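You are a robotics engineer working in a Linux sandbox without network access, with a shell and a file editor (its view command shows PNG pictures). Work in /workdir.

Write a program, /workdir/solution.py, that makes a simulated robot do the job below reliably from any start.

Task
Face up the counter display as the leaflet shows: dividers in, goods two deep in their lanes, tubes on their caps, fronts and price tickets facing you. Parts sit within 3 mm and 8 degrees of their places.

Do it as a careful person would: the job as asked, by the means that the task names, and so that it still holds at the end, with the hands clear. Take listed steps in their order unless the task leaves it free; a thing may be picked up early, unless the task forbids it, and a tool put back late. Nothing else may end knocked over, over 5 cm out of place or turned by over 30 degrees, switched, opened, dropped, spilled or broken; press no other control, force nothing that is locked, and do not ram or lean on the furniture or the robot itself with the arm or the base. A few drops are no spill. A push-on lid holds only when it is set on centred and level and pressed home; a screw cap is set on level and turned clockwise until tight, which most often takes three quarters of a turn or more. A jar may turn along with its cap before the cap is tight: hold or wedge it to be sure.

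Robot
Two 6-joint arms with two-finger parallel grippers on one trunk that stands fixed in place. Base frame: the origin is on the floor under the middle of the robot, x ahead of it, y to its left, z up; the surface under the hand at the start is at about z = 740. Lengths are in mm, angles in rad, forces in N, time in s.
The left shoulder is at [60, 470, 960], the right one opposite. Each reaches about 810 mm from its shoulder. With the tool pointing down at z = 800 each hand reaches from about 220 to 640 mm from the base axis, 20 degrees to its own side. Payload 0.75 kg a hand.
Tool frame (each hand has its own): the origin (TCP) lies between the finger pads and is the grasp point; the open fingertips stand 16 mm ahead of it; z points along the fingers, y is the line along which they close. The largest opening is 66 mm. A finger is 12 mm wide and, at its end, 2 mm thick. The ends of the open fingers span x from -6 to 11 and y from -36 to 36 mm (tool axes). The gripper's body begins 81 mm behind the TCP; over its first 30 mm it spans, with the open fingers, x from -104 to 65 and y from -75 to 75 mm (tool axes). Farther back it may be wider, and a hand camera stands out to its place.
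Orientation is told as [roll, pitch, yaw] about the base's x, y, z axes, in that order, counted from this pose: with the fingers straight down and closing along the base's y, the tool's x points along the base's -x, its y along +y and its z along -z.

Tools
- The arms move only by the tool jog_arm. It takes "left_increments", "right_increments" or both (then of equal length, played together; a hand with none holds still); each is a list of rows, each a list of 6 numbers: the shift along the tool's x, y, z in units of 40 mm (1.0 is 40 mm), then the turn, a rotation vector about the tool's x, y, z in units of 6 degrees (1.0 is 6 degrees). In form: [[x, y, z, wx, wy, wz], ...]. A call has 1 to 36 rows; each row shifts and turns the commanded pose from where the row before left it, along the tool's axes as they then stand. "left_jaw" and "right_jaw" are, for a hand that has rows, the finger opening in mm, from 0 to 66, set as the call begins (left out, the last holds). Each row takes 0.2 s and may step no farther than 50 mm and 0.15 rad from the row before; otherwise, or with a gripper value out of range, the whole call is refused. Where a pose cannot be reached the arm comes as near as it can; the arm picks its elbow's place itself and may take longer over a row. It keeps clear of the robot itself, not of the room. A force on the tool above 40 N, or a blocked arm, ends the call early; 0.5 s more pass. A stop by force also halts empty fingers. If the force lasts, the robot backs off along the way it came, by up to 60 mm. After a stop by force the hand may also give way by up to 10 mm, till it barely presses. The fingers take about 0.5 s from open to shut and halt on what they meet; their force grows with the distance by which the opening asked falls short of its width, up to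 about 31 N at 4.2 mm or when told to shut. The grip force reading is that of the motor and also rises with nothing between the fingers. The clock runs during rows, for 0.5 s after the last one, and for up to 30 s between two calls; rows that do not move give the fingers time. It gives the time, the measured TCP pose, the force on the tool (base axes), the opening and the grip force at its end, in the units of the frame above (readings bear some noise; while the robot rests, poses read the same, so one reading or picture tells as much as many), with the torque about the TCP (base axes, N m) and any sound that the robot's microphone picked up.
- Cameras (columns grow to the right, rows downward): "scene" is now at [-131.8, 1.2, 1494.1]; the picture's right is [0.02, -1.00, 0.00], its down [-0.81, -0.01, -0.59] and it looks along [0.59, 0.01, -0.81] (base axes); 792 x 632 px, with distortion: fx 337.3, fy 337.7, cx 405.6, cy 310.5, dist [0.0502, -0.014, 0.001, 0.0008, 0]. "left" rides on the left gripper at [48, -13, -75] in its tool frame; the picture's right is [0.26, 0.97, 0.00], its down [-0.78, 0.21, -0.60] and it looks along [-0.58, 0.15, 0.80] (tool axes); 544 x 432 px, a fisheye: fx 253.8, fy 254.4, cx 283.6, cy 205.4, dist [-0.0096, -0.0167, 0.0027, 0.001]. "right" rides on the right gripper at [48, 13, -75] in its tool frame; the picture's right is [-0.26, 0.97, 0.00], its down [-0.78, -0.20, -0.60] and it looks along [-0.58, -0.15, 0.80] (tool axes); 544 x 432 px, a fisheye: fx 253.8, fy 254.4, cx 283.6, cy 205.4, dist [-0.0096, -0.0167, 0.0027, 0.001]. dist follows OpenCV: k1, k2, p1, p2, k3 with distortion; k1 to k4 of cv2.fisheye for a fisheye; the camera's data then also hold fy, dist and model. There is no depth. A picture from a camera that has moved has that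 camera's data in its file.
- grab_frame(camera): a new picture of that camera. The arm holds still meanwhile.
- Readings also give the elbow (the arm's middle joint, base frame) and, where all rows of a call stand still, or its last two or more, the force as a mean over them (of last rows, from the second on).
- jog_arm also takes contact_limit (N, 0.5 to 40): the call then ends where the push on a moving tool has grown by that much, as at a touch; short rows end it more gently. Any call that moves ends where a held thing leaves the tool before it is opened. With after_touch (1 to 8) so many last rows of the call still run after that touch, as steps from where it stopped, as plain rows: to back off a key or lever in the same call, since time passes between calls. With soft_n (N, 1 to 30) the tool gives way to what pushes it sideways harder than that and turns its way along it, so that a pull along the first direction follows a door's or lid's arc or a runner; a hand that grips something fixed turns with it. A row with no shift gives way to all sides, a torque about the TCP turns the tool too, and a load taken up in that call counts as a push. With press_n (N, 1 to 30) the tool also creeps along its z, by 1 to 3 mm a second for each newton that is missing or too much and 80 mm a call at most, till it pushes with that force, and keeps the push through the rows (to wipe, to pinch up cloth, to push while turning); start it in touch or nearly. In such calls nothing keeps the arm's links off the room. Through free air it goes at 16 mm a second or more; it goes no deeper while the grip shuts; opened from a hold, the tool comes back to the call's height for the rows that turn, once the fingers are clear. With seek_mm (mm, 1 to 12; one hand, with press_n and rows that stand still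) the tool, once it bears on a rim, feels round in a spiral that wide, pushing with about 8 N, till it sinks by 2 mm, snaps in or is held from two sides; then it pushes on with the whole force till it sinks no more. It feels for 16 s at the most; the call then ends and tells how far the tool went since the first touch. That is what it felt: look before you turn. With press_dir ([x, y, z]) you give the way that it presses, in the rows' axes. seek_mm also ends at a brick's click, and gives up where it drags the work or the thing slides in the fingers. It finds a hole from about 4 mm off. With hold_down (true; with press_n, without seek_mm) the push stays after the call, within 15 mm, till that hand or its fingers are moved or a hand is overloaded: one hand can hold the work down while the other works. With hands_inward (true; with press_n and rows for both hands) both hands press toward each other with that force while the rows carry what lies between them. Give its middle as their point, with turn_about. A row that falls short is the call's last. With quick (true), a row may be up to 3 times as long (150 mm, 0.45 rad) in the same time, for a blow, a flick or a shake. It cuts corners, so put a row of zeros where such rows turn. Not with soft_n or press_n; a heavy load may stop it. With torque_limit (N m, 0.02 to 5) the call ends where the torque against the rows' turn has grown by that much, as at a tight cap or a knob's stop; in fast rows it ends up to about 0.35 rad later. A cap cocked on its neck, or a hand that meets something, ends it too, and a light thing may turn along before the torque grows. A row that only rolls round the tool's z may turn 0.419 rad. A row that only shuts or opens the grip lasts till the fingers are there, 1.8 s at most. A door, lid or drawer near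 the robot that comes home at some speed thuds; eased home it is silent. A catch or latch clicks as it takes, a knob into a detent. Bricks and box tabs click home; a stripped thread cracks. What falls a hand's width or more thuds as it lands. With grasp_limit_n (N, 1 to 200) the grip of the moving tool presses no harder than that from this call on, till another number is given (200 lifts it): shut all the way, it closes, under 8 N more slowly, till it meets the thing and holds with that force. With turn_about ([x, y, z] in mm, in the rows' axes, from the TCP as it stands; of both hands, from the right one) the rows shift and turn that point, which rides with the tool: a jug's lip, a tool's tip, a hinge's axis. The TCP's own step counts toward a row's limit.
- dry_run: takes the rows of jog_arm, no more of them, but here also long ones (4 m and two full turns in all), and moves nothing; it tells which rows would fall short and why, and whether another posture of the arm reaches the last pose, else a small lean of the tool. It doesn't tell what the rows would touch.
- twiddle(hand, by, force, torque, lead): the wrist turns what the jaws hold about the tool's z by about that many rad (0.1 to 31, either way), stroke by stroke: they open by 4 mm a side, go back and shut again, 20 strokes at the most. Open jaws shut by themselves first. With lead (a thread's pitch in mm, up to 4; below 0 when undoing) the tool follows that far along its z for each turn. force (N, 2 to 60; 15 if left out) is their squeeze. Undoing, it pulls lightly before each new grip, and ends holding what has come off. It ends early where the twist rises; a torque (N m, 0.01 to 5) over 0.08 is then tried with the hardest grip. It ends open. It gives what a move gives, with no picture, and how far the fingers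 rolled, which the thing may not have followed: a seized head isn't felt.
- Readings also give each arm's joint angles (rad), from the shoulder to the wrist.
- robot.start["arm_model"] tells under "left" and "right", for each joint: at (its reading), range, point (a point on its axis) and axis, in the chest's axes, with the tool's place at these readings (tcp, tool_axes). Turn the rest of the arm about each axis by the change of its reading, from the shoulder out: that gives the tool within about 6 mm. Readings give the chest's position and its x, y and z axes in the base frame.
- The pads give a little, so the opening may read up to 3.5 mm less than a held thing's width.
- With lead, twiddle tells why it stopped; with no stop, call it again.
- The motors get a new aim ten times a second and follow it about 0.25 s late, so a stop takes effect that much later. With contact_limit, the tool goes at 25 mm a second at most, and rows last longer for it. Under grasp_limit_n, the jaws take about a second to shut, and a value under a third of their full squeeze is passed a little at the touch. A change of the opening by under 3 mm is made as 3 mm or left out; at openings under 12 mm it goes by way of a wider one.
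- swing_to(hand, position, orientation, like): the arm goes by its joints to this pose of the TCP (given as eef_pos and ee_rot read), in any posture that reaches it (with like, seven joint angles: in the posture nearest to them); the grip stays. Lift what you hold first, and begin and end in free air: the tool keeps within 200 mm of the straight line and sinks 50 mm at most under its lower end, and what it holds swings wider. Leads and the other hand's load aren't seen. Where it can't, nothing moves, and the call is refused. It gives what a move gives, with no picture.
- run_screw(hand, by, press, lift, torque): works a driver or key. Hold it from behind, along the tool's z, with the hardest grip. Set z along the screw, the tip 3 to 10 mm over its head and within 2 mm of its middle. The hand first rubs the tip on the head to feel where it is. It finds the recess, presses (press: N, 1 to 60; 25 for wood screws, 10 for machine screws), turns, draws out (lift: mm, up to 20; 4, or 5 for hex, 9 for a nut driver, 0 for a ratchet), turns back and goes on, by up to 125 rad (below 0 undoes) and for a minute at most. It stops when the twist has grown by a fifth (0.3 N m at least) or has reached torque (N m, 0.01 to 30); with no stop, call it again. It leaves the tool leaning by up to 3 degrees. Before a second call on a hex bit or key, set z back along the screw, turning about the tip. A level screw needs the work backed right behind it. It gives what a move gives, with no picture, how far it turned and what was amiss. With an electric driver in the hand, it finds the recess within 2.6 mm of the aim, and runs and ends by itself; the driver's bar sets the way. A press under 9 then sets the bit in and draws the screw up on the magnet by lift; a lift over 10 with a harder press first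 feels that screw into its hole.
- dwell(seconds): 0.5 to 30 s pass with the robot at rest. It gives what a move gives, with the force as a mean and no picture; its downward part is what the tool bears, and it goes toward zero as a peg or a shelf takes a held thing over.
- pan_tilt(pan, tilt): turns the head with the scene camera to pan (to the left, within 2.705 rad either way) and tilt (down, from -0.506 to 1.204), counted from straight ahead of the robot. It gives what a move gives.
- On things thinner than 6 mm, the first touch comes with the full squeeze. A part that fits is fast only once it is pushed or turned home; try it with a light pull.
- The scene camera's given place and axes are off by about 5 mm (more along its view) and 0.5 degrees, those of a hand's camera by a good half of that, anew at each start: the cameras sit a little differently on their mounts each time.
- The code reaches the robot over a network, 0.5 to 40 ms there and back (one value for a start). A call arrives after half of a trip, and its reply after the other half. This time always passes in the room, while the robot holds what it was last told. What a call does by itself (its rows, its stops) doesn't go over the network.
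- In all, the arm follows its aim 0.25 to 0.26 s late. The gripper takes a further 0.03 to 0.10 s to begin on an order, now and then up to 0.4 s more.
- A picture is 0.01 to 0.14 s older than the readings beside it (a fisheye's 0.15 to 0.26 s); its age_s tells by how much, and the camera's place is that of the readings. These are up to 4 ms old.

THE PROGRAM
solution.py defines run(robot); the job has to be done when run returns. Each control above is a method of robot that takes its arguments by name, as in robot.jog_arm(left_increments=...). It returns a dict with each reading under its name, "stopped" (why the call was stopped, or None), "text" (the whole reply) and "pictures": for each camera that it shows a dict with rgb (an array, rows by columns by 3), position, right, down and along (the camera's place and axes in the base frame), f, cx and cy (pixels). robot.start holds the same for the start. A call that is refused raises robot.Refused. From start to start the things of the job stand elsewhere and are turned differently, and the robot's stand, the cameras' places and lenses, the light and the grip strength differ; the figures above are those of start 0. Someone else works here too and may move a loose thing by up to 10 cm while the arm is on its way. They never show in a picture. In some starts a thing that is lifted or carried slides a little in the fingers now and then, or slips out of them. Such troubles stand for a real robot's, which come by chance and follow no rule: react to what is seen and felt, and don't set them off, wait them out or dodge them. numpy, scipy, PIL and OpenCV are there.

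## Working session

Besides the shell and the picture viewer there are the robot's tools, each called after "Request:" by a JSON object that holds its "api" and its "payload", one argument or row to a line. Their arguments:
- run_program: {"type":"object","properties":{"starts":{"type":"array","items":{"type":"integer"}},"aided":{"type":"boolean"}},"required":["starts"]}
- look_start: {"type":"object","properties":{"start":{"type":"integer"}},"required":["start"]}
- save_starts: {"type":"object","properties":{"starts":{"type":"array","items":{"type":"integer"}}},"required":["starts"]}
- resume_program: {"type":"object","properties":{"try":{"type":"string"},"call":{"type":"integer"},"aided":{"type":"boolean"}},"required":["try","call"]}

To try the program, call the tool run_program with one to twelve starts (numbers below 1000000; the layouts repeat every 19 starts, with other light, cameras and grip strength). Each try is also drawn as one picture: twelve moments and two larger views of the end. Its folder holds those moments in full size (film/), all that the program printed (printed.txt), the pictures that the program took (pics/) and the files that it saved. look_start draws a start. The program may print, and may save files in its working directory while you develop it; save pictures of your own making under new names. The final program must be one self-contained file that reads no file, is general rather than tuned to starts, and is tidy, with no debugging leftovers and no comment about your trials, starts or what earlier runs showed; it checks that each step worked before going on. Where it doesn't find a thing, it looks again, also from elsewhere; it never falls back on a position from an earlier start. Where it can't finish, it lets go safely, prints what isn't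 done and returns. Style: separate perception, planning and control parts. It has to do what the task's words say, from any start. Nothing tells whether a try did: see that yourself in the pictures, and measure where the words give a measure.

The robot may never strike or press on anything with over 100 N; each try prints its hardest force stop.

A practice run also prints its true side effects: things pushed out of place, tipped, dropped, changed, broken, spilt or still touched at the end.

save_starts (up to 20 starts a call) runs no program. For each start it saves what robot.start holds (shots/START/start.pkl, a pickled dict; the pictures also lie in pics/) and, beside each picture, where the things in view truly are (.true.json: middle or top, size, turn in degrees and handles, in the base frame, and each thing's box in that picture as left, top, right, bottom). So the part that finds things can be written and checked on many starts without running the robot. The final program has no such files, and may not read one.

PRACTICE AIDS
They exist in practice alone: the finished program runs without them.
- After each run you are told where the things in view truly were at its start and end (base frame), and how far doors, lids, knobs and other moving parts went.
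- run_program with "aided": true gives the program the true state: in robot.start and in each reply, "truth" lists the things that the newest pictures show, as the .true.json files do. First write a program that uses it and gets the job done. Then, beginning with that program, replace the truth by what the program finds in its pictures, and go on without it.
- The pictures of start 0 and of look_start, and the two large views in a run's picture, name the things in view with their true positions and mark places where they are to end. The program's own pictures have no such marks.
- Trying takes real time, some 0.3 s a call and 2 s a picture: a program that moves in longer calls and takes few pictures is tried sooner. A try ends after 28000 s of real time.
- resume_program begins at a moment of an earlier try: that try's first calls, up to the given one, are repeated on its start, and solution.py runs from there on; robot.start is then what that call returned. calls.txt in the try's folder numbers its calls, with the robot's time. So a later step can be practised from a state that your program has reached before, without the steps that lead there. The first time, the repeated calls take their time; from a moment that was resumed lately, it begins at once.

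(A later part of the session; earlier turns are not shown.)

```bash
cd /workdir; ls -la . src dev runs; cat src/a_geometry.py
```

```text
.:
total 48
drwxr-xr-x  9 agent agent 4096 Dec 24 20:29 .
drwxr-xr-x 22 root  root  4096 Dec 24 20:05 ..
drwxr-xr-x  2 agent agent 4096 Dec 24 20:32 dev
drwxr-xr-x  2 agent agent 4096 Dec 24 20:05 pics
drwxr-xr-x  6 agent agent 4096 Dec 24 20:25 runs
drwxr-xr-x 21 agent agent 4096 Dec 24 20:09 shots
-rw-r--r--  1 agent agent 9375 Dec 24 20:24 solution.py
drwxr-xr-x  2 agent agent 4096 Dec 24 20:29 src
drwxr-xr-x  3 agent agent 4096 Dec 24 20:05 start0
drwxr-xr-x  2 agent agent 4096 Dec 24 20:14 v

dev:
total 69068
drwxr-xr-x 2 agent agent     4096 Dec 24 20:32 .
drwxr-xr-x 9 agent agent     4096 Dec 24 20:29 ..
-rw-r--r-- 1 agent agent      508 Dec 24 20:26 an3.py
-rw-r--r-- 1 agent agent      729 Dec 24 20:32 an4.py
-rw-r--r-- 1 agent agent     3679 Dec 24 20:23 ba0.py
-rw-r--r-- 1 agent agent     1096 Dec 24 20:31 ba_d.py
-rw-r--r-- 1 agent agent      852 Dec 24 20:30 ba_f.py
-rw-r--r-- 1 agent agent      758 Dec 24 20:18 chk.py
-rw-r--r-- 1 agent agent     1002 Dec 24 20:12 e1.py
-rw-r--r-- 1 agent agent     1839 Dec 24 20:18 e2.py
-rw-r--r-- 1 agent agent     1708 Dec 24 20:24 e3.py
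-rw-r--r-- 1 agent agent     7196 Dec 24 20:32 mdl.py
-rw-r--r-- 1 agent agent 35328128 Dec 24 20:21 plan.npy
-rw-r--r-- 1 agent agent 35328128 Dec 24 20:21 plan2.npy
-rw-r--r-- 1 agent agent     7667 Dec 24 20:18 xlib.py

runs:
total 24
drwxr-xr-x 6 agent agent 4096 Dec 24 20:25 .
drwxr-xr-x 9 agent agent 4096 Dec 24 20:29 ..
drwxr-xr-x 3 agent agent 4096 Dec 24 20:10 002_start11
drwxr-xr-x 4 agent agent 4096 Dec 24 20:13 003_start7
drwxr-xr-x 4 agent agent 4096 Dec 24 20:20 004_start18
drwxr-xr-x 4 agent agent 4096 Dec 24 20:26 005_start0

src:
total 32
drwxr-xr-x 2 agent agent  4096 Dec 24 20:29 .
drwxr-xr-x 9 agent agent  4096 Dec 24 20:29 ..
-rw-r--r-- 1 agent agent  5341 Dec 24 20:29 a_geometry.py
-rw-r--r-- 1 agent agent 12368 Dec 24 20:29 c_vision.py
"""Face up the counter display: dividers, back row, front row, price tickets.

Parts of this file: geometry, models, perception, planning, control, the job.
Lengths are in mm, angles in rad; poses are 4 x 4 matrices in the base frame.
"""
import itertools
from dataclasses import dataclass, field

import cv2
import numpy as np
from scipy.spatial import ConvexHull
from scipy.spatial.transform import Rotation

# ======================================================================
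# Geometry
# ======================================================================

DEG = np.pi / 180
UP = np.array([0.0, 0.0, 1.0])
TOOL_DOWN = np.diag([-1.0, 1.0, -1.0])


def pose(rotation=None, position=(0, 0, 0)):
    out = np.eye(4)
    if rotation is not None:
        out[:3, :3] = rotation
    out[:3, 3] = position
    return out


def inverse(t):
    return pose(t[:3, :3].T, -t[:3, :3].T @ t[:3, 3])


def transform(t, points):
    return np.asarray(points, float) @ t[:3, :3].T + t[:3, 3]


def shifted(t, offset):
    return pose(t[:3, :3], t[:3, 3] + offset)


def unit(v):
    v = np.asarray(v, float)
    return v / (np.linalg.norm(v, axis=-1, keepdims=True) + 1e-12)


def turn(vector):
    return cv2.Rodrigues(np.array(vector, float))[0]


def turn_vector(rotation):
    return Rotation.from_matrix(rotation).as_rotvec()


def turn_x(angle):
    return turn((angle, 0, 0))


def turn_y(angle):
    return turn((0, angle, 0))


def turn_z(angle):
    return turn((0, 0, angle))


def nudged(t, step, pivot=None):
    """The pose shifted by step[:3] and turned by step[3:] about a pivot, all in base axes."""
    pivot = t[:3, 3] if pivot is None else pivot
    rotation = turn(step[3:])
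    return pose(rotation @ t[:3, :3], pivot + rotation @ (t[:3, 3] - pivot) + step[:3])


def difference(a, b):
    """The step that nudges pose b onto pose a."""
    return np.r_[a[:3, 3] - b[:3, 3], turn_vector(a[:3, :3] @ b[:3, :3].T)]


def standing(x, y, z, yaw=0.0):
    return pose(turn_z(yaw), (x, y, z))


def yaw_of(t):
    return np.arctan2(t[1, 0] - t[0, 1], t[0, 0] + t[1, 1])


def tilt_of(t):
    return np.arccos(np.clip(t[2, 2], -1, 1))


def wrap(angle, period=2 * np.pi):
    return (angle + period / 2) % period - period / 2


def corners(xs, ys, zs):
    return np.array(list(itertools.product(xs, ys, zs)), float)


class Solid:
    """A convex piece of a model: its corners, face planes, edges and colour."""

    def __init__(self, points, colour, tracked=True):
        self.points = np.asarray(points, float)
        self.colour = colour
        self.tracked = tracked
        hull = ConvexHull(self.points)
        self.planes = np.unique(np.round(hull.equations, 6), axis=0)
        face, slot = np.nonzero(hull.neighbors > np.arange(len(hull.simplices))[:, None])
        sides = np.stack([hull.equations[face], hull.equations[hull.neighbors[face, slot]]], 1)
        bend = np.sum(sides[:, 0, :3] * sides[:, 1, :3], 1)
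        real = bend < 1 - 1e-8
        self.edges = hull.simplices[face[:, None], (slot[:, None] + [1, 2]) % 3][real]
        self.sides = sides[real]
        self.sharp = bend[real] < 0.75

    def outline(self, eye):
        """The edges that bound or crease the solid as seen from a point."""
        facing = self.sides[..., :3] @ eye + self.sides[..., 3] > 0
        return self.edges[(facing[:, 0] != facing[:, 1]) | (self.sharp & facing[:, 0])]


class Shape:
    """A rigid model made of convex solids."""

    def __init__(self, solids):
        self.solids = solids
        self.planes = np.vstack([s.planes for s in solids])
        self.starts = np.cumsum([0] + [len(s.planes) for s in solids[:-1]])
        self.points = np.vstack([s.points for s in solids])
        self.centre = (self.points.min(0) + self.points.max(0)) / 2
        self.radius = np.linalg.norm(self.points - self.centre, axis=1).max()

    def cast(self, eye, rays):
        """Depth, colour and normal where unit rays from a point first meet the shape."""
        count = len(rays)
        depth, colour, normal = np.full(count, np.inf), np.zeros((count, 3)), np.zeros((count, 3))
        offset = self.centre - eye
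        near = np.flatnonzero(offset @ offset - (rays @ offset) ** 2 < self.radius ** 2)
        if not len(near):
            return depth, colour, normal
        slope = (self.planes[:, :3] @ rays[near].T + 1e-9).astype(np.float32)
        height = (self.planes[:, :3] @ eye + self.planes[:, 3]).astype(np.float32)
        reach = -height[:, None] / slope
        entering = np.where(slope < 0, reach, -np.inf)
        leaving = np.where(slope > 0, reach, np.inf)
        for solid, start in zip(self.solids, self.starts):
            rows = slice(start, start + len(solid.planes))
            entry = entering[rows].max(0)
            hit = (entry > 0) & (entry < leaving[rows].min(0)) & (entry < depth[near])
            if hit.any():
                index = near[hit]
                depth[index] = entry[hit]
                normal[index] = solid.planes[entering[rows][:, hit].argmax(0), :3]
                colour[index] = (solid.colour(eye + rays[index] * depth[index, None])
                                 if callable(solid.colour) else solid.colour)
        return depth, colour, normal


@dataclass(eq=False)
class Body:
    """A shape at a pose."""
    shape: Shape
    pose: np.ndarray
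```

```bash
cd /workdir; cat src/c_vision.py; cat dev/xlib.py
```

```text
# ======================================================================
# Perception: cameras and edge tracking
# ======================================================================

OPPONENT = np.array([[1 / 3, 1 / 3, 1 / 3], [1.0, -1.0, 0.0], [0.6, 0.6, -1.2]], np.float32)


class View:
    """A picture with its lens and the pose of its camera."""

    def __init__(self, picture):
        self.rgb = picture["rgb"].astype(np.float32)
        self.fisheye = picture["model"] == "fisheye"
        self.focal = np.array([picture["f"], picture["fy"]])
        self.middle = np.array([picture["cx"], picture["cy"]])
        self.dist = np.array(picture["dist"], float)
        u, _, vt = np.linalg.svd(np.c_[picture["right"], picture["down"], picture["along"]])
        self.pose = pose(u @ vt, picture["position"])
        self.gain = np.ones(3)

    def distort(self, xy):
        k, r2 = self.dist, np.sum(xy * xy, -1, keepdims=True)
        if self.fisheye:
            return xy * (1 + r2 * (k[0] + r2 * (k[1] + r2 * (k[2] + r2 * k[3]))))
        r2 = np.minimum(r2, 3.0)
        cross = 2 * xy[..., :1] * xy[..., 1:]
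        return (xy * (1 + r2 * (k[0] + r2 * (k[1] + r2 * k[4])))
                + cross * k[[2, 3]] + (r2 + 2 * xy * xy) * k[[3, 2]])

    def pixels(self, points, camera=None):
        camera = self.pose if camera is None else camera
        local = (np.asarray(points, float) - camera[:3, 3]) @ camera[:3, :3]
        if self.fisheye:
            r = np.linalg.norm(local[..., :2], axis=-1, keepdims=True) + 1e-9
            xy = local[..., :2] / r * np.arctan2(r, local[..., 2:])
        else:
            xy = local[..., :2] / np.maximum(local[..., 2:], 1.0)
        return self.distort(xy) * self.focal + self.middle

    def rays(self, pixels):
        seen = (np.asarray(pixels, float) - self.middle) / self.focal
        xy = seen.copy()
        for _ in range(6):
            xy += seen - self.distort(xy)
        if self.fisheye:
            r = np.linalg.norm(xy, axis=-1, keepdims=True) + 1e-9
            local = np.concatenate([xy / r * np.sin(r), np.cos(r)], -1)
        else:
            local = unit(np.concatenate([xy, np.ones_like(xy[..., :1])], -1))
        return local @ self.pose[:3, :3].T

    def on_level(self, pixels, z):
        rays, eye = self.rays(pixels), self.pose[:3, 3]
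        return eye + rays * ((z - eye[2]) / np.minimum(rays[..., 2], -1e-3))[..., None]

    def shows(self, pixels, margin=4):
        size = np.array(self.rgb.shape[1::-1]) - 1
        inside = np.all((pixels > margin) & (pixels < size - margin), -1)
        if self.fisheye:
            inside &= np.linalg.norm(pixels - self.middle, axis=-1) < IMAGE_CIRCLE - margin
        return inside

    def sample(self, pixels):
        """Balanced colours at any array of pixel positions."""
        flat = np.asarray(pixels, np.float32).reshape(len(pixels), -1, 2)
        parts = [cv2.remap(self.rgb, flat[i:i + 30000], None, cv2.INTER_LINEAR, borderMode=cv2.BORDER_REPLICATE)
                 for i in range(0, len(flat), 30000)]
        return np.concatenate(parts).reshape(np.shape(pixels)[:-1] + (3,)) * self.gain.astype(np.float32)

    def grid(self, step):
        rows, columns = np.mgrid[step // 2:self.rgb.shape[0]:step, step // 2:self.rgb.shape[1]:step]
        return np.stack([columns, rows], -1).astype(float)


def render(view, bodies, pixels):
    """Depth, expected colour and body index (-1 for none) at a list of pixels."""
    rays, eye = view.rays(pixels), view.pose[:3, 3]
    depth, colour = np.full(len(rays), np.inf), np.tile(WALL_COLOUR, (len(rays), 1))
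    owner = np.full(len(rays), -1)
    for index, body in enumerate(bodies):
        rotation = body.pose[:3, :3]
        found, paint, normal = body.shape.cast((eye - body.pose[:3, 3]) @ rotation, rays @ rotation)
        nearer = found < depth
        light = 0.6 + 0.4 * np.clip(normal[nearer] @ rotation[2], -0.5, 1)
        depth[nearer], colour[nearer], owner[nearer] = found[nearer], paint[nearer] * light[:, None], index
    return depth, colour, owner


def balance(view, bodies):
    """Set the view's colour gains so that its light surfaces look as the models say."""
    pixels = view.grid(16).reshape(-1, 2)
    pixels = pixels[view.shows(pixels)]
    _, expected, owner = render(view, bodies, pixels)
    view.gain = np.ones(3)
    seen = view.sample(pixels) + 1
    light = (owner >= 0) & (expected.min(1) > 150) & (seen.min(1) > 50)
    if light.sum() > 8:
        view.gain = np.median(expected[light] / seen[light], 0)


@dataclass
class Edges:
    """Points on a body's visible edges, with the colour step expected across each."""
    body: Body
    points: np.ndarray
    pixels: np.ndarray
    normals: np.ndarray
    steps: np.ndarray
    source: np.ndarray
    found: np.ndarray = None
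    weight: np.ndarray = None


def expected_edges(view, body, bodies, spacing=5.0):
    """Sample the edges of one body that the view should show among all the bodies."""
    eye = transform(inverse(body.pose), view.pose[:3, 3])
    base, pairs = 0, []
    for solid in body.shape.solids:
        if solid.tracked:
            pairs.append(solid.outline(eye) + base)
        base += len(solid.points)
    pairs = np.vstack(pairs)
    ends = body.shape.points[pairs]
    length = np.linalg.norm(np.diff(view.pixels(transform(body.pose, ends)), axis=1)[:, 0], axis=1)
    count = np.diff(np.floor(np.cumsum(np.r_[0, np.minimum(length, 700)]) / spacing)).astype(int)
    edge = np.repeat(np.arange(len(pairs)), count)
    part = (np.arange(len(edge)) - np.repeat(np.cumsum(count) - count, count) + 0.5) / count[edge]
    run = ends[edge, 1] - ends[edge, 0]
    points = ends[edge, 0] + run * part[:, None]
    pixels = view.pixels(transform(body.pose, points))
    along = unit(view.pixels(transform(body.pose, points + 0.1 * unit(run))) - pixels)
    normals = along[:, ::-1] * [-1, 1]
    index = np.flatnonzero(view.shows(pixels, 6))
    probes = pixels[index] + np.array([-1.2, 1.2, -0.05, 0.05])[:, None, None] * normals[index]
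    depth, colour, _ = render(view, bodies, probes.reshape(-1, 2))
    depth, colour = depth.reshape(4, -1), colour.reshape(4, -1, 3) @ OPPONENT.T
    distance = np.linalg.norm(points[index] - eye, axis=1)
    steps = colour[1] - colour[0]
    good = ((depth[2:].max(0) > distance - 0.8) & (depth[:2].min(0) > distance - 25)
            & (np.linalg.norm(steps, axis=1) > 10) & (np.linalg.norm(colour[3] - colour[2], axis=1) > 8))
    index = index[good]
    return Edges(body, points[index], pixels[index], normals[index], steps[good], np.c_[pairs[edge], part][index])


def edge_response(view, edges, reach, stride=0.5, shift=(0, 0)):
    """Offsets across the edges, and at each the strength of a colour step of the expected kind."""
    gap = max(1, int(round(1 / stride)))
    offsets = np.arange(-int(reach / stride) - gap, int(reach / stride) + gap + 1) * stride
    across = edges.pixels[:, None] + shift + offsets[:, None] * edges.normals[:, None]
    along = edges.normals[:, None, ::-1] * [1, -1]
    profile = sum(view.sample(across + t * along) for t in (-2, -1, 0, 1, 2)) @ OPPONENT.T / 5
    step = profile[:, 2 * gap:] - profile[:, :-2 * gap]
    wanted = np.broadcast_to(edges.steps[:, None], step.shape).copy()
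    unsure = np.abs(edges.steps[:, 0]) < 0.5 * np.linalg.norm(edges.steps[:, 1:], axis=1) + 30
    wanted[unsure, :, 0] = np.sign(step[unsure, :, 0]) * np.maximum(np.abs(wanted[unsure, :, 0]), 20)
    return offsets[gap:-gap], np.maximum(np.sum(step * unit(wanted), -1), 0)


def match_edges(view, edges, reach):
    """Find for each edge point the likeliest colour step within reach."""
    if not len(edges.points):
        edges.found, edges.weight = edges.pixels, np.zeros(0)
        return
    offsets, strength = edge_response(view, edges, reach + 0.5)
    inner = strength[:, 1:-1]
    enough = 0.35 * np.linalg.norm(edges.steps, axis=1, keepdims=True) + 6
    peak = (inner >= strength[:, :-2]) & (inner > strength[:, 2:])
    merit = peak * np.tanh(inner / enough) * np.exp(-0.5 * (offsets[1:-1] / reach) ** 2)
    best, rows = merit.argmax(1) + 1, np.arange(len(merit))
    before, top, after = (strength[rows, best + k] for k in (-1, 0, 1))
    fine = np.clip(0.25 * (after - before) / (2 * top - before - after + 1e-6), -0.25, 0.25)
    edges.found = edges.pixels + (offsets[best] + fine)[:, None] * edges.normals
    edges.weight = (merit.max(1) > 0) * np.clip((top - 4) / enough[:, 0], 0, 1)


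def best_shift(view, edge_sets, reach):
    """The shift in the picture that lays the expected edges best on real ones."""
    shifts = np.stack(np.meshgrid(*[np.arange(-reach, reach + 1, 2.0)] * 2), -1).reshape(-1, 2)
    smooth = cv2.GaussianBlur(view.rgb * view.gain.astype(np.float32), (0, 0), 1.5) @ OPPONENT.T
    slopes = np.dstack([cv2.Sobel(smooth, -1, 1, 0), cv2.Sobel(smooth, -1, 0, 1)]) / 2
    pixels, normals, steps = (np.vstack([getattr(e, k) for e in edge_sets]) for k in ("pixels", "normals", "steps"))
    if not len(pixels):
        return np.zeros(2)
    keep = slice(None, None, 1 + len(pixels) // 300)
    pixels, normals, steps = pixels[keep], normals[keep], steps[keep]
    at = np.clip(np.rint(pixels[:, None] + shifts), 0, np.array(view.rgb.shape[1::-1]) - 1).astype(int)
    filters = (normals[:, :, None] * unit(steps)[:, None, :]).reshape(-1, 6).astype(np.float32)
    strength = np.einsum("nsk,nk->ns", slopes[at[..., 1], at[..., 0]], filters)
    size = np.linalg.norm(steps, axis=1, keepdims=True)
    merit = (np.clip(strength / (0.4 * size + 10), -0.3, 1) * np.minimum(size, 60)).sum(0)
    return shifts[np.argmax(merit * (1 - 0.15 * np.sum(shifts ** 2, 1) / reach ** 2))]


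@dataclass
class Fit:
    """What an alignment found: its unknowns, their covariance and how well each body fits."""
    x: np.ndarray
    covariance: np.ndarray
    support: dict
    count: dict


def align(sightings, place, spread, search=0, reaches=(6, 3, 2), start=None):
    """Fit unknowns x so that the models' edges lie on those of the pictures.

    sightings: (view, bodies to track, all bodies in that view) for each picture.
    place(x) sets the poses of the views and bodies; x has mean zero and the given spread
    (standard deviations, or a covariance). With search, a shift of so many pixels is sought first.
    """
    spread = np.asarray(spread, float)
    prior = np.linalg.inv(np.diag(spread ** 2) if spread.ndim == 1 else spread)
    probe = 1e-3 / np.sqrt(np.diag(prior))
    x = np.zeros(len(prior)) if start is None else np.array(start, float)

    def residuals(values):
        place(values)
        return np.concatenate([np.sum((view.pixels(transform(e.body.pose, e.points)) - e.found) * e.normals, 1)
                               for view, e in sets])

    for reach in ((0,) if search else ()) + tuple(reaches):
        place(x)
        sets = [(view, expected_edges(view, body, bodies)) for view, tracked, bodies in sightings for body in tracked]
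        for view, _, _ in sightings:
            own = [e for v, e in sets if v is view]
            shift = None if reach else best_shift(view, own, search)
            for edges in own:
                if reach:
                    match_edges(view, edges, reach)
                else:
                    edges.found, edges.weight = edges.pixels + shift, np.ones(len(edges.pixels))
        weight = np.concatenate([e.weight for _, e in sets])
        error = residuals(x)
        jacobian = np.stack([(residuals(x + p * d) - error) / p for p, d in zip(probe, np.eye(len(x)))], 1)
        for width in np.array([0.6, 0.45, 0.35, 0.3]) * (reach or 10):
            trust = weight / (1 + (error / width) ** 2) ** 2 / (EDGE_NOISE * max(reach / 2, 1)) ** 2
            information = jacobian.T @ (jacobian * trust[:, None]) + prior
            x = x - np.linalg.solve(information, jacobian.T @ (trust * error) + prior @ x)
            error = residuals(x)
    support, count, first = {}, {}, 0
    for _, edges in sets:
        rows = slice(first, first + len(edges.weight))
        first = rows.stop
        support[edges.body] = support.get(edges.body, 0) + np.sum(weight[rows] * (np.abs(error[rows]) < 1.2))
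        count[edges.body] = count.get(edges.body, 0) + len(edges.weight)
    return Fit(x, np.linalg.inv(information), {b: support[b] / max(count[b], 1) for b in count}, count)
import numpy as np, cv2, pickle, time
from scipy.spatial.transform import Rotation as Rot
np.set_printoptions(precision=3, suppress=True, linewidth=160)
R0 = np.diag([-1., 1, -1])
def pose(R=None, p=(0,0,0)):
    T = np.eye(4)
    if R is not None: T[:3,:3] = R
    T[:3,3] = p
    return T
def inv(T):
    return pose(T[:3,:3].T, -T[:3,:3].T @ T[:3,3])
def unit(v):
    v = np.asarray(v, float); return v/np.linalg.norm(v)
def rv(v): return Rot.from_rotvec(v).as_matrix()
def logR(R): return Rot.from_matrix(R).as_rotvec()
def read_pose(r, h):
    return pose(Rot.from_euler('xyz', r[h+'_ee_rot']).as_matrix() @ R0, r[h+'_eef_pos'])
def rpy(T): return Rot.from_matrix(T[:3,:3] @ R0.T).as_euler('xyz')
def cam_in_tool(h):
    s = 1 if h == 'left' else -1
    z = unit([-0.578, 0.151*s, 0.802]); x = unit([0.256*s, 0.967, 0]); x = unit(x - z*(x@z))
    return pose(np.c_[x, np.cross(z, x), z], [48, -13*s, -75])
def look(h, eye, at, up=(0,0,1), flip=True):
    z = unit(np.array(at, float)-eye); x = unit(np.cross(z, up))
    if flip: x = -x
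    return pose(np.c_[x, np.cross(z, x), z], eye) @ inv(cam_in_tool(h))
class Arm:
    def __init__(s, robot, h):
        s.robot, s.h = robot, h
        s.cmd = read_pose(robot.start, h); s.last = robot.start
    def rows(s, T, step=25., turn=0.1, T0=None):
        T0 = s.cmd if T0 is None else T0
        w = logR(T0[:3,:3].T @ T[:3,:3]); d = T[:3,3]-T0[:3,3]
        n = int(max(1, np.ceil(np.linalg.norm(d)/step), np.ceil(np.linalg.norm(w)/turn)))
        out, prev = [], T0
        for i in range(1, n+1):
            Ti = pose(T0[:3,:3] @ rv(w*i/n), T0[:3,3]+d*i/n)
            D = inv(prev) @ Ti
            out.append([float(v) for v in np.r_[D[:3,3]/40, logR(D[:3,:3])/np.radians(6)]]); prev = Ti
        return out
    def go(s, T, step=25., turn=0.1, jaw=None, **kw):
        rows = s.rows(T, step, turn)
        for i in range(0, len(rows), 36):
            a = {s.h+'_increments': rows[i:i+36]}
            if jaw is not None: a[s.h+'_jaw'] = jaw
            r = s.robot.jog_arm(**a, **kw)
        s.cmd = T.copy(); s.last = r
        M = read_pose(r, s.h)
        print(s.h, 't', r['t'], 'cmd', T[:3,3], 'err', M[:3,3]-T[:3,3], np.degrees(logR(M[:3,:3] @ T[:3,:3].T)), 'q', r[s.h+'_joint angles'], 'F', r[s.h+'_force'], 'gap', r[s.h+'_finger_gap'], 'stop', r['stopped'], list(r.get('pictures', {})))
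        return r
def cam_pose(p): 
    R = np.c_[p['right'], p['down'], p['along']]
    u, _, vt = np.linalg.svd(R)
    return pose(u @ vt, p['position'])
def project(p, X, C=None):
    C = cam_pose(p) if C is None else C
    Y = (np.asarray(X, float) - C[:3,3]) @ C[:3,:3]; k = p['dist']
    if p['model'] == 'fisheye':
        r = np.hypot(Y[...,0], Y[...,1]) + 1e-9; th = np.arctan2(r, Y[...,2]); t2 = th*th
        s = th*(1+t2*(k[0]+t2*(k[1]+t2*(k[2]+t2*k[3]))))/r
        x, y = Y[...,0]*s, Y[...,1]*s
    else:
        a, b = Y[...,0]/Y[...,2], Y[...,1]/Y[...,2]; r2 = a*a+b*b
        s = 1+r2*(k[0]+r2*(k[1]+r2*k[4]))
        x = a*s+2*k[2]*a*b+k[3]*(r2+2*a*a); y = b*s+k[2]*(r2+2*b*b)+2*k[3]*a*b
    return np.stack([p['f']*x+p['cx'], p['fy']*y+p['cy']], -1)
def rays(p, uv, C=None):
    C = cam_pose(p) if C is None else C
    uv = np.asarray(uv, float); sh = uv.shape[:-1]
    K = np.array([[p['f'],0,p['cx']],[0,p['fy'],p['cy']],[0,0,1.]]); k = np.array(p['dist'], float)
    if p['model'] == 'fisheye':
        x = (uv[...,0]-p['cx'])/p['f']; y = (uv[...,1]-p['cy'])/p['fy']; rd = np.hypot(x, y)+1e-12; th = rd.copy()
        for _ in range(12):
            t2 = th*th; th = rd/(1+t2*(k[0]+t2*(k[1]+t2*(k[2]+t2*k[3]))))
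        d = np.stack([x/rd*np.sin(th), y/rd*np.sin(th), np.cos(th)], -1)
    else:
        n = cv2.undistortPoints(uv.reshape(-1,1,2), K, k).reshape(*sh, 2)
        d = np.concatenate([n, np.ones(sh+(1,))], -1); d /= np.linalg.norm(d, axis=-1, keepdims=True)
    return d @ C[:3,:3].T
def on_z(p, uv, z, C=None):
    C = cam_pose(p) if C is None else C
    d = rays(p, uv, C); return C[:3,3] + d*((z-C[2,3])/d[...,2])[...,None]
SIDE = {'left': -1., 'right': 1.}
UPPER, BEND, FORE, HAND = 305.9, np.arctan2(60, 300), 300., 199.7
QLO = np.array([-3.054, -1.815, 0.035, -3.054, -1.833, -3.054]); QHI = np.array([3.054, 1.222, 3.107, 3.054, 2.199, 3.054])
def Rz(a): c, s = np.cos(a), np.sin(a); return np.array([[c,-s,0],[s,c,0],[0,0,1.]])
def Ry(a): c, s = np.cos(a), np.sin(a); return np.array([[c,0,s],[0,1,0],[-s,0,c]])
def Rx(a): c, s = np.cos(a), np.sin(a); return np.array([[1,0,0],[0,c,-s],[0,s,c]])
def shoulder(h): return np.array([60., -470*SIDE[h], 960.])
def q6(r, h): return np.delete(np.array(r[h+'_joint angles']), 2)
def fk(h, q):
    s = SIDE[h]; A = Rz(s*q[0])
    el = shoulder(h) + A @ Ry(q[1]+BEND) @ [0,0,UPPER]
    F = A @ Ry(q[1]+q[2]); w = el + F[:,2]*FORE
    R = F @ Rz(s*q[3]) @ Ry(q[4]) @ Rz(s*q[5])
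    return pose(R, w + R[:,2]*HAND)
def ik(h, T):
    s = SIDE[h]; d = T[:3,3] - T[:3,2]*HAND - shoulder(h)
    D = np.linalg.norm(d); c = (D*D-UPPER**2-FORE**2)/(2*UPPER*FORE)
    if abs(c) > 1: return []
    e = np.arccos(c); az = np.arctan2(d[1], d[0])
    up = np.arctan2(np.hypot(d[0], d[1]), d[2]) - np.arctan2(FORE*np.sin(e), UPPER+FORE*np.cos(e))
    W = (Rz(az) @ Ry(up+e)).T @ T[:3,:3]
    out = []
    for f in (1, -1):
        q = np.array([s*az, up-BEND, e+BEND, s*np.arctan2(f*W[1,2], f*W[0,2]), f*np.arccos(np.clip(W[2,2],-1,1)), s*np.arctan2(f*W[2,1], -f*W[2,0])])
        if (q > QLO).all() and (q < QHI).all(): out.append(q)
    return out
def P(x,y,z,pitch=0,yaw=0,roll=0):
    return pose(Rz(np.radians(yaw)) @ Ry(-np.radians(pitch)) @ R0 @ Rz(np.radians(roll)), [x,y,z])
def grid(lo, hi, step=12):
    ax = [np.linspace(a, b, max(2, int(np.ceil((b-a)/step))+1)) for a, b in zip(lo, hi)]
    return np.stack(np.meshgrid(*ax), -1).reshape(-1, 3)
HANDPTS = np.vstack([grid([-6,-38,-15],[11,38,16]), grid([-15,-65,-81],[20,65,-15]), grid([-35,-75,-111],[35,75,-81]), grid([-104,-25,-150],[65,25,-81]), grid([35,-25,-90],[60,25,-62]), grid([-40,-35,-220],[40,35,-111])])
def boxdist(X, boxes):
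    best = np.inf
    for c, size, yaw in boxes:
        d = np.abs((X-c) @ Rz(np.radians(yaw))) - np.array(size)/2
        best = min(best, (np.linalg.norm(np.maximum(d,0),axis=1)+np.minimum(d.max(1),0)).min())
    return best
def world_boxes(truth):
    B = [(np.array(t['centre']), t['size'], t['yaw']) for t in truth if t['name'] != 'leaflet']
    b = [t for t in truth if t['name'] == 'blue price ticket'][0]['centre']; x0, y0 = b[0]-408, b[1]-42.5
    B += [(np.array([565+x0, y0, 770]), (175, 345, 60), 0), (np.array([650+x0, y0, 795]), (12, 345, 110), 0), (np.array([595+x0, y0+168, 780]), (120, 10, 80), 0), (np.array([595+x0, y0-168, 780]), (120, 10, 80), 0), (np.array([600, 0, 640]), (1000, 2000, 200), 0)]
    return B, x0, y0
def clear(T, B): return boxdist(HANDPTS @ T[:3,:3].T + T[:3,3], B)
def swing(arm, T, q=None):
    h = arm.h
    if q is None:
        qs = ik(h, T); q = min(qs, key=lambda x: np.abs(x-q6(arm.last, h)).sum())
    r = arm.robot.swing_to(hand=h, position=[float(v) for v in T[:3,3]], orientation=[float(v) for v in rpy(T)], like=[float(v) for v in np.insert(q, 2, 0)])
    arm.cmd = T.copy(); arm.last = r; M = read_pose(r, h)
    print(h, 'swing t', r['t'], 'cmd', T[:3,3], 'err', M[:3,3]-T[:3,3], np.degrees(logR(M[:3,:3] @ T[:3,:3].T)), 'dq', q6(r, h)-q, 'stop', r['stopped'])
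    return r
def interp(A, B, n):
    w = logR(A[:3,:3].T @ B[:3,:3])
    return [pose(A[:3,:3] @ rv(w*i/n), A[:3,3]+(B[:3,3]-A[:3,3])*i/n) for i in range(1, n+1)]
def follow(h, q, Ts):
    for T in Ts:
        c = [x for x in ik(h, T) if np.abs(x-q).max() < 0.6]
        if not c: return None
        q = c[0]
    return q
```

```bash
cd /workdir; cat dev/mdl.py; head -60 v/truth.txt
```

```text
exec(open('/workdir/src/a_geometry.py').read())
IMAGE_CIRCLE=274; EDGE_NOISE=1.2; WALL_COLOUR=np.array([150.,152,148])
exec(open('/workdir/src/c_vision.py').read())
import pickle, json, time
np.set_printoptions(precision=2, suppress=True, linewidth=170)
GREY=(200,206,218); LAB=[(330,160,85),(75,100,230),(285,288,285),(90,190,110)]
TICK=[(235,115,45),(60,80,190),(235,238,235),(70,150,85)]
DP=dict(xf=72.6,xb=228.7,xo=233.3,W=167,H=29.8,hb=99.5,hs=74.6,hl=45.6,xl=105.9,xl2=108.7,gf=110.4,gb=224.2,gw=9.6,gd=10.2,pitch=80,sx=82,sw=3.8,sl=36.7,wi=163.3,lb0=74.6,lb1=94.8,lw=37.2,lf0=4.8,lf1=24.8,lwf=37,rw=14,rh=16,rl=172,rt=194.2,rth=1.5,rtw=12.3,yc=0.)
def display_parts(p):
    g=type('o',(),p); P=g.pitch; y=g.yc; L=[y+P*k for k in (1.5,.5,-.5,-1.5)]; B=[]
    def box(xs,ys,zs,c,t=True): B.append((corners(xs,ys,zs),c,t))
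    Y=(y-g.W,y+g.W); zg=g.H-g.gd
    box((g.xl,g.xo),Y,(0,zg),(165,168,176))
    cuts=[y-g.W]+[y+k*P+s*g.gw for k in (-1,0,1) for s in (-1,1)]+[y+g.W]
    for a,b in zip(cuts[::2],cuts[1::2]): box((g.gf,g.gb),(a,b),(zg,g.H),GREY)
    box((g.gb,g.xb),Y,(zg,g.H),GREY)
    box((g.sx+g.sw,g.gf),Y,(0,g.H),GREY); box((g.xf,g.sx-g.sw),Y,(0,g.H),GREY)
    cuts=[y-g.W]+[l+s*g.sl for l in L[::-1] for s in (-1,1)]+[y+g.W]
    for a,b in zip(cuts[::2],cuts[1::2]): box((g.sx-g.sw,g.sx+g.sw),(a,b),(0,g.H),GREY)
    box((g.sx-g.sw,g.sx+g.sw),(y-g.W+2,y+g.W-2),(0,14),(90,92,96),False)
    box((g.xb,g.xo),Y,(g.H,g.hb),(175,182,198))
    box((g.xl2,g.xb),(y+g.wi,y+g.W),(g.H,g.hs),(175,182,198)); box((g.xl2,g.xb),(y-g.W,y-g.wi),(g.H,g.hs),(175,182,198))
    box((g.xl,g.xl2),Y,(g.H,g.hl),(180,212,225))
    for l,c in zip(L,LAB):
        box((g.xb-.2,g.xb),(l-g.lw,l+g.lw),(g.lb0,g.lb1),c); box((g.xf-.2,g.xf),(l-g.lwf,l+g.lwf),(g.lf0,g.lf1),tuple(.8*v for v in c))
    RK=(120,127,140)
    box((-g.rw,g.rw),(-g.rl,g.rl),(0,g.rh),RK); box((-g.rtw,g.rtw),(-g.rt,g.rt),(0,g.rth),RK)
    for l,c in zip((-127.5,42.5,127.5,-42.5),TICK): box((-2.5,2.5),(l-35,l+35),(4,56),c)
    return B
def mk(parts): return Shape([Solid(*b) for b in parts])
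TABLE=Body(Shape([Solid(corners((230,1000),(-900,900),(700,740)),(205,195,178),False)]),np.eye(4))
FP=dict(xa=7.9,xb=-1.8,zt=16,tt=1.9,yi=33.,zf=-39.5,xf=19.6,yf=38.5,xfo=19.7,yfo=56.9,ze=-57,xe=-26.9,ye=39.6,yeo=57)
DARK=(45,45,45)
def hand_parts(p,gap=66):
    g=type('o',(),p); B=[]; d=gap/2-33
    tip=np.array([[g.xa,g.yi,g.zt],[g.xb,g.yi,g.zt],[g.xa,g.yi+g.tt,g.zt],[g.xb,g.yi+g.tt,g.zt],[g.xf,g.yf,g.zf],[g.xfo,g.yfo,g.zf],[g.xe,g.ye,g.ze],[g.xe,g.yeo,g.ze]])
    kn=np.array([[x,y,z] for x,z in [(19,-37),(27,-41),(31,-49),(30,-56),(24,-62),(-22,-60),(-22,-52)] for y in (39.5,60)])
    car=corners((-22.5,22),(40,60),(-73,-57))
    for s in (1,-1):
        for pts,t in ((tip,True),(kn,False),(car,False)): B.append(((pts+[0,d,0])*[1,s,1],DARK,t))
    B.append((corners((-16,16),(-75,75),(-99,-72)),DARK,False))
    return B
def overlay(view,sets,scale=2):
    im=cv2.resize(np.clip(view.rgb[:,:,::-1]*view.gain[::-1],0,255).astype(np.uint8),None,fx=scale,fy=scale,interpolation=cv2.INTER_CUBIC)
    for e in sets:
        px=view.pixels(transform(e.body.pose,e.points))
        for i,p in enumerate(px):
            c=(0,255,255)
            if e.found is not None:
                r=abs((p-e.found[i])@e.normals[i]); c=(0,220,0) if r<1 and e.weight[i]>.3 else (0,0,255) if e.weight[i]>.3 else (255,0,255)
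            cv2.circle(im,tuple(np.rint(((p+.5)*scale-.5)*8).astype(int)),8,c,-1,cv2.LINE_AA,3)
    return im
def show(view,tracked,bodies,scale=2,reach=2):
    sets=[expected_edges(view,b,bodies) for b in tracked]
    for e in sets: match_edges(view,e,reach)
    return overlay(view,sets,scale)
def tile(ims,name,n=3):
    ims=list(ims)
    while len(ims)%n: ims.append(np.zeros_like(ims[0]))
    cv2.imwrite('/workdir/v/'+name,np.vstack([np.hstack(ims[i:i+n]) for i in range(0,len(ims),n)]))
def read_pose(r,h): return pose(Rotation.from_euler('xyz',r[h+'_ee_rot']).as_matrix()@TOOL_DOWN,r[h+'_eef_pos'])
def shape_ba(items,parts,p,sig,iters=(3,2,2,1.5)):
    """items: dicts with view, body, others(), sigma (6, nudge of the camera about C0), x."""
    K=[k for k in p if sig.get(k,2)>0]; p0=dict(p)
    for reach in iters:
        shape=mk(parts(p)); D=[(np.vstack([b[0] for b in parts({**p,k:p[k]+.01})])-shape.points)/.01 for k in K]
        H=np.diag([1/sig.get(k,2)**2 for k in K]); g=H@np.array([p[k]-p0[k] for k in K]); st=[]; rs=[]
        for it in items:
            v,b=it['view'],it['body']; b.shape=shape; v.pose=nudged(it['C0'],it['x'])
            e=expected_edges(v,b,[b]+it['others'](),4); match_edges(v,e,reach)
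            f=lambda X,C=None:np.sum((v.pixels(transform(b.pose,X),C)-e.found)*e.normals,1)
            r=f(e.points); i,j,t=e.source[:,0].astype(int),e.source[:,1].astype(int),e.source[:,2:]
            Js=np.stack([(f(e.points+.01*(d[i]*(1-t)+d[j]*t))-r)/.01 for d in D],1)
            Jc=np.stack([(f(e.points,nudged(it['C0'],it['x']+1e-4*d))-r)/1e-4 for d in np.eye(6)],1)
            w=e.weight/(1+(r/(.4*reach))**2)**2; Pi=np.diag(1/np.array(it['sigma'])**2)
            A=Jc.T@(Jc*w[:,None])+Pi; Bm=Jc.T@(Js*w[:,None]); gc=Jc.T@(w*r)+Pi@it['x']; Ai=np.linalg.inv(A)
            H+=Js.T@(Js*w[:,None])-Bm.T@Ai@Bm; g+=Js.T@(w*r)-Bm.T@Ai@gc; st.append((Ai,Bm,gc)); rs.append(r[e.weight>.5])
        d=-np.linalg.solve(H,g)
        for k,x in zip(K,d): p[k]+=x
        for it,(Ai,Bm,gc) in zip(items,st): it['x']=it['x']-Ai@(gc+Bm@d); it['view'].pose=nudged(it['C0'],it['x'])
        print(reach,'mad',np.median(np.abs(np.concatenate(rs))).round(3),'step',np.abs(d).max().round(2))
    print({k:round(float(v),1) for k,v in p.items()}); print({k:round(float(s),2) for k,s in zip(K,np.sqrt(np.diag(np.linalg.inv(H))))})
    return p
def mount_fix(pic,tool):
    v=View(pic); C0=inverse(tool)@v.pose; b=Body(mk(hand_parts(FP)),np.eye(4)); v.gain=np.ones(3)*190/np.percentile(v.rgb,85)
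    def place(x): v.pose=nudged(C0,x)
    f=align([(v,[b],[b])],place,[2,2,2,.003,.003,.003],reaches=(14,10,6,4,3,2))
    return inverse(C0)@v.pose
def load_items(specs):
    out=[]
    for start,recs,O in specs:
        d=pickle.load(open(f'/workdir/shots/{start}/start.pkl','rb'))
        fix={h:mount_fix(d['pictures'][h],read_pose(d,h)) for h in ('left','right')}
        for h,pic,r in recs:
            v=View(pic); tool=read_pose(r,h); mount=inverse(tool)@v.pose@fix[h]
            out.append(dict(view=v,start=start,h=h,r=r,C0=v.pose@fix[h],mount=mount,tool=tool,O=O))
    return out

from xlib import fk, ik, q6, shoulder, SIDE
def track_all(items,search=24):
    shape=mk(display_parts(DP)); hs=mk(hand_parts(FP))
    for it in items:
        v=it['view']; b=it['body']=Body(shape,pose(None,it['O'])); hand=Body(hs,it['tool'])
        def others(it=it,hand=hand): hand.pose=it['view'].pose@inverse(it['mount']); return [hand,TABLE]
        it['others']=others
        def place(x): v.pose=nudged(it['C0'],x); others()
        it['sigma']=[8,8,8,.04,.04,.04]; place(np.zeros(6)); balance(v,[b]+others())
        f=align([(v,[b],[b]+others())],place,it['sigma'],search=search,reaches=(8,6,4,3,2,2)); it['x']=f.x; it['fit']=f; it['sup']=f.support[b]
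        it['true']=v.pose@inverse(it['mount'])
--- 0
   blue price ticket [408.0, -8.0, 770.0] [70.0, 5.0, 52.0] -90.0 0 
   green price ticket [408.0, -93.0, 770.0] [70.0, 5.0, 52.0] -90.0 0 
   green serum box [591.0, -327.0, 807.0] [50.0, 44.0, 135.0] -168.0 0 
   green serum box [612.0, 288.0, 807.0] [50.0, 44.0, 135.0] 22.0 0 
   lane divider [328.0, -76.0, 767.0] [16.0, 110.0, 55.0] 135.0 0 
   lane divider [340.0, 142.0, 767.0] [16.0, 110.0, 55.0] -6.0 0 
   lane divider [402.0, -354.0, 767.0] [16.0, 110.0, 55.0] -23.0 0 
   navy tube [384.0, 434.0, 840.0] [70.0, 47.0, 200.0] -134.0 0 
   navy tube [506.0, -303.0, 840.0] [70.0, 47.0, 200.0] -92.0 0 
   orange price ticket [408.0, -178.0, 770.0] [70.0, 5.0, 52.0] -90.0 0 
   orange tube [466.0, 238.0, 835.0] [67.0, 47.0, 190.0] 28.0 0 
   orange tube [606.0, -459.0, 835.0] [67.0, 47.0, 190.0] -111.0 0 
   white price ticket [408.0, 77.0, 770.0] [70.0, 5.0, 52.0] -90.0 0 
   white tube [346.0, 316.0, 825.0] [66.0, 47.0, 170.0] -166.0 0 
   white tube [499.0, -456.0, 825.0] [66.0, 47.0, 170.0] 97.0 0 
--- 1
   blue price ticket [408.0, 43.0, 770.0] [70.0, 5.0, 52.0] -90.0 0 
   green price ticket [408.0, -42.0, 770.0] [70.0, 5.0, 52.0] -90.0 0 
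   green serum box [350.0, 395.0, 807.0] [50.0, 44.0, 135.0] 176.0 0 
   green serum box [681.0, -467.0, 807.0] [50.0, 44.0, 135.0] 57.0 0 
   lane divider [330.0, 83.0, 767.0] [16.0, 110.0, 55.0] 26.0 0 
   lane divider [346.0, -231.0, 767.0] [16.0, 110.0, 55.0] 100.0 0 
   lane divider [450.0, -35.0, 767.0] [16.0, 110.0, 55.0] 174.0 0 
   navy tube [447.0, 462.0, 840.0] [70.0, 47.0, 200.0] 155.0 0 
   navy tube [520.0, -287.0, 840.0] [70.0, 47.0, 200.0] -144.0 0 
   orange price ticket [408.0, -127.0, 770.0] [70.0, 5.0, 52.0] -90.0 0 
   orange tube [614.0, 401.0, 835.0] [67.0, 47.0, 190.0] 157.0 0 
   orange tube [713.0, -161.0, 835.0] [67.0, 47.0, 190.0] 104.0 0 
   white price ticket [408.0, 128.0, 770.0] [70.0, 5.0, 52.0] -90.0 0 
   white tube [337.0, -67.0, 825.0] [66.0, 47.0, 170.0] -136.0 0 
   white tube [432.0, 263.0, 825.0] [66.0, 47.0, 170.0] -160.0 0 
--- 2
   blue price ticket [358.0, -107.0, 770.0] [70.0, 5.0, 52.0] -90.0 0 
   green price ticket [358.0, -192.0, 770.0] [70.0, 5.0, 52.0] -90.0 0 
   green serum box [465.0, -403.0, 807.0] [50.0, 44.0, 135.0] -104.0 0 
   green serum box [671.0, 195.0, 807.0] [50.0, 44.0, 135.0] -48.0 0 
   lane divider [307.0, -414.0, 767.0] [16.0, 110.0, 55.0] 69.0 0 
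   lane divider [401.0, -83.0, 767.0] [16.0, 110.0, 55.0] -160.0 0 
   lane divider [436.0, 228.0, 767.0] [16.0, 110.0, 55.0] -149.0 0 
   navy tube [311.0, 129.0, 840.0] [70.0, 47.0, 200.0] -23.0 0 
   navy tube [586.0, -344.0, 840.0] [70.0, 47.0, 200.0] -131.0 0 
   orange price ticket [358.0, -277.0, 770.0] [70.0, 5.0, 52.0] -90.0 0 
   orange tube [423.0, -591.0, 835.0] [67.0, 47.0, 190.0] 34.0 0 
   orange tube [488.0, 102.0, 835.0] [67.0, 47.0, 190.0] -68.0 0 
   white price ticket [358.0, -22.0, 770.0] [70.0, 5.0, 52.0] -90.0 0 
   white tube [413.0, 346.0, 825.0] [66.0, 47.0, 170.0] 69.0 0 
   white tube [551.0, -432.0, 825.0] [66.0, 47.0, 170.0] -8.0 0 
--- 3
   blue price ticket [358.0, 143.0, 770.0] [70.0, 5.0, 52.0] -90.0 0 
   green price ticket [358.0, 58.0, 770.0] [70.0, 5.0, 52.0] -90.0 0 
   green serum box [426.0, -256.0, 807.0] [50.0, 44.0, 135.0] -117.0 0 
   green serum box [451.0, 503.0, 807.0] [50.0, 44.0, 135.0] -103.0 0 
   lane divider [300.0, 331.0, 767.0] [16.0, 110.0, 55.0] 133.0 0 
   lane divider [327.0, -159.0, 767.0] [16.0, 110.0, 55.0] 15.0 0 
   lane divider [398.0, 132.0, 767.0] [16.0, 110.0, 55.0] 0.0 0 
   navy tube [402.0, 321.0, 840.0] [70.0, 47.0, 200.0] -87.0 0 
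   navy tube [546.0, -304.0, 840.0] [70.0, 47.0, 200.0] 123.0 0 
   orange price ticket [358.0, -27.0, 770.0] [70.0, 5.0, 52.0] -90.0 0 
   orange tube [289.0, 432.0, 835.0] [67.0, 47.0, 190.0] -45.0 0 
```

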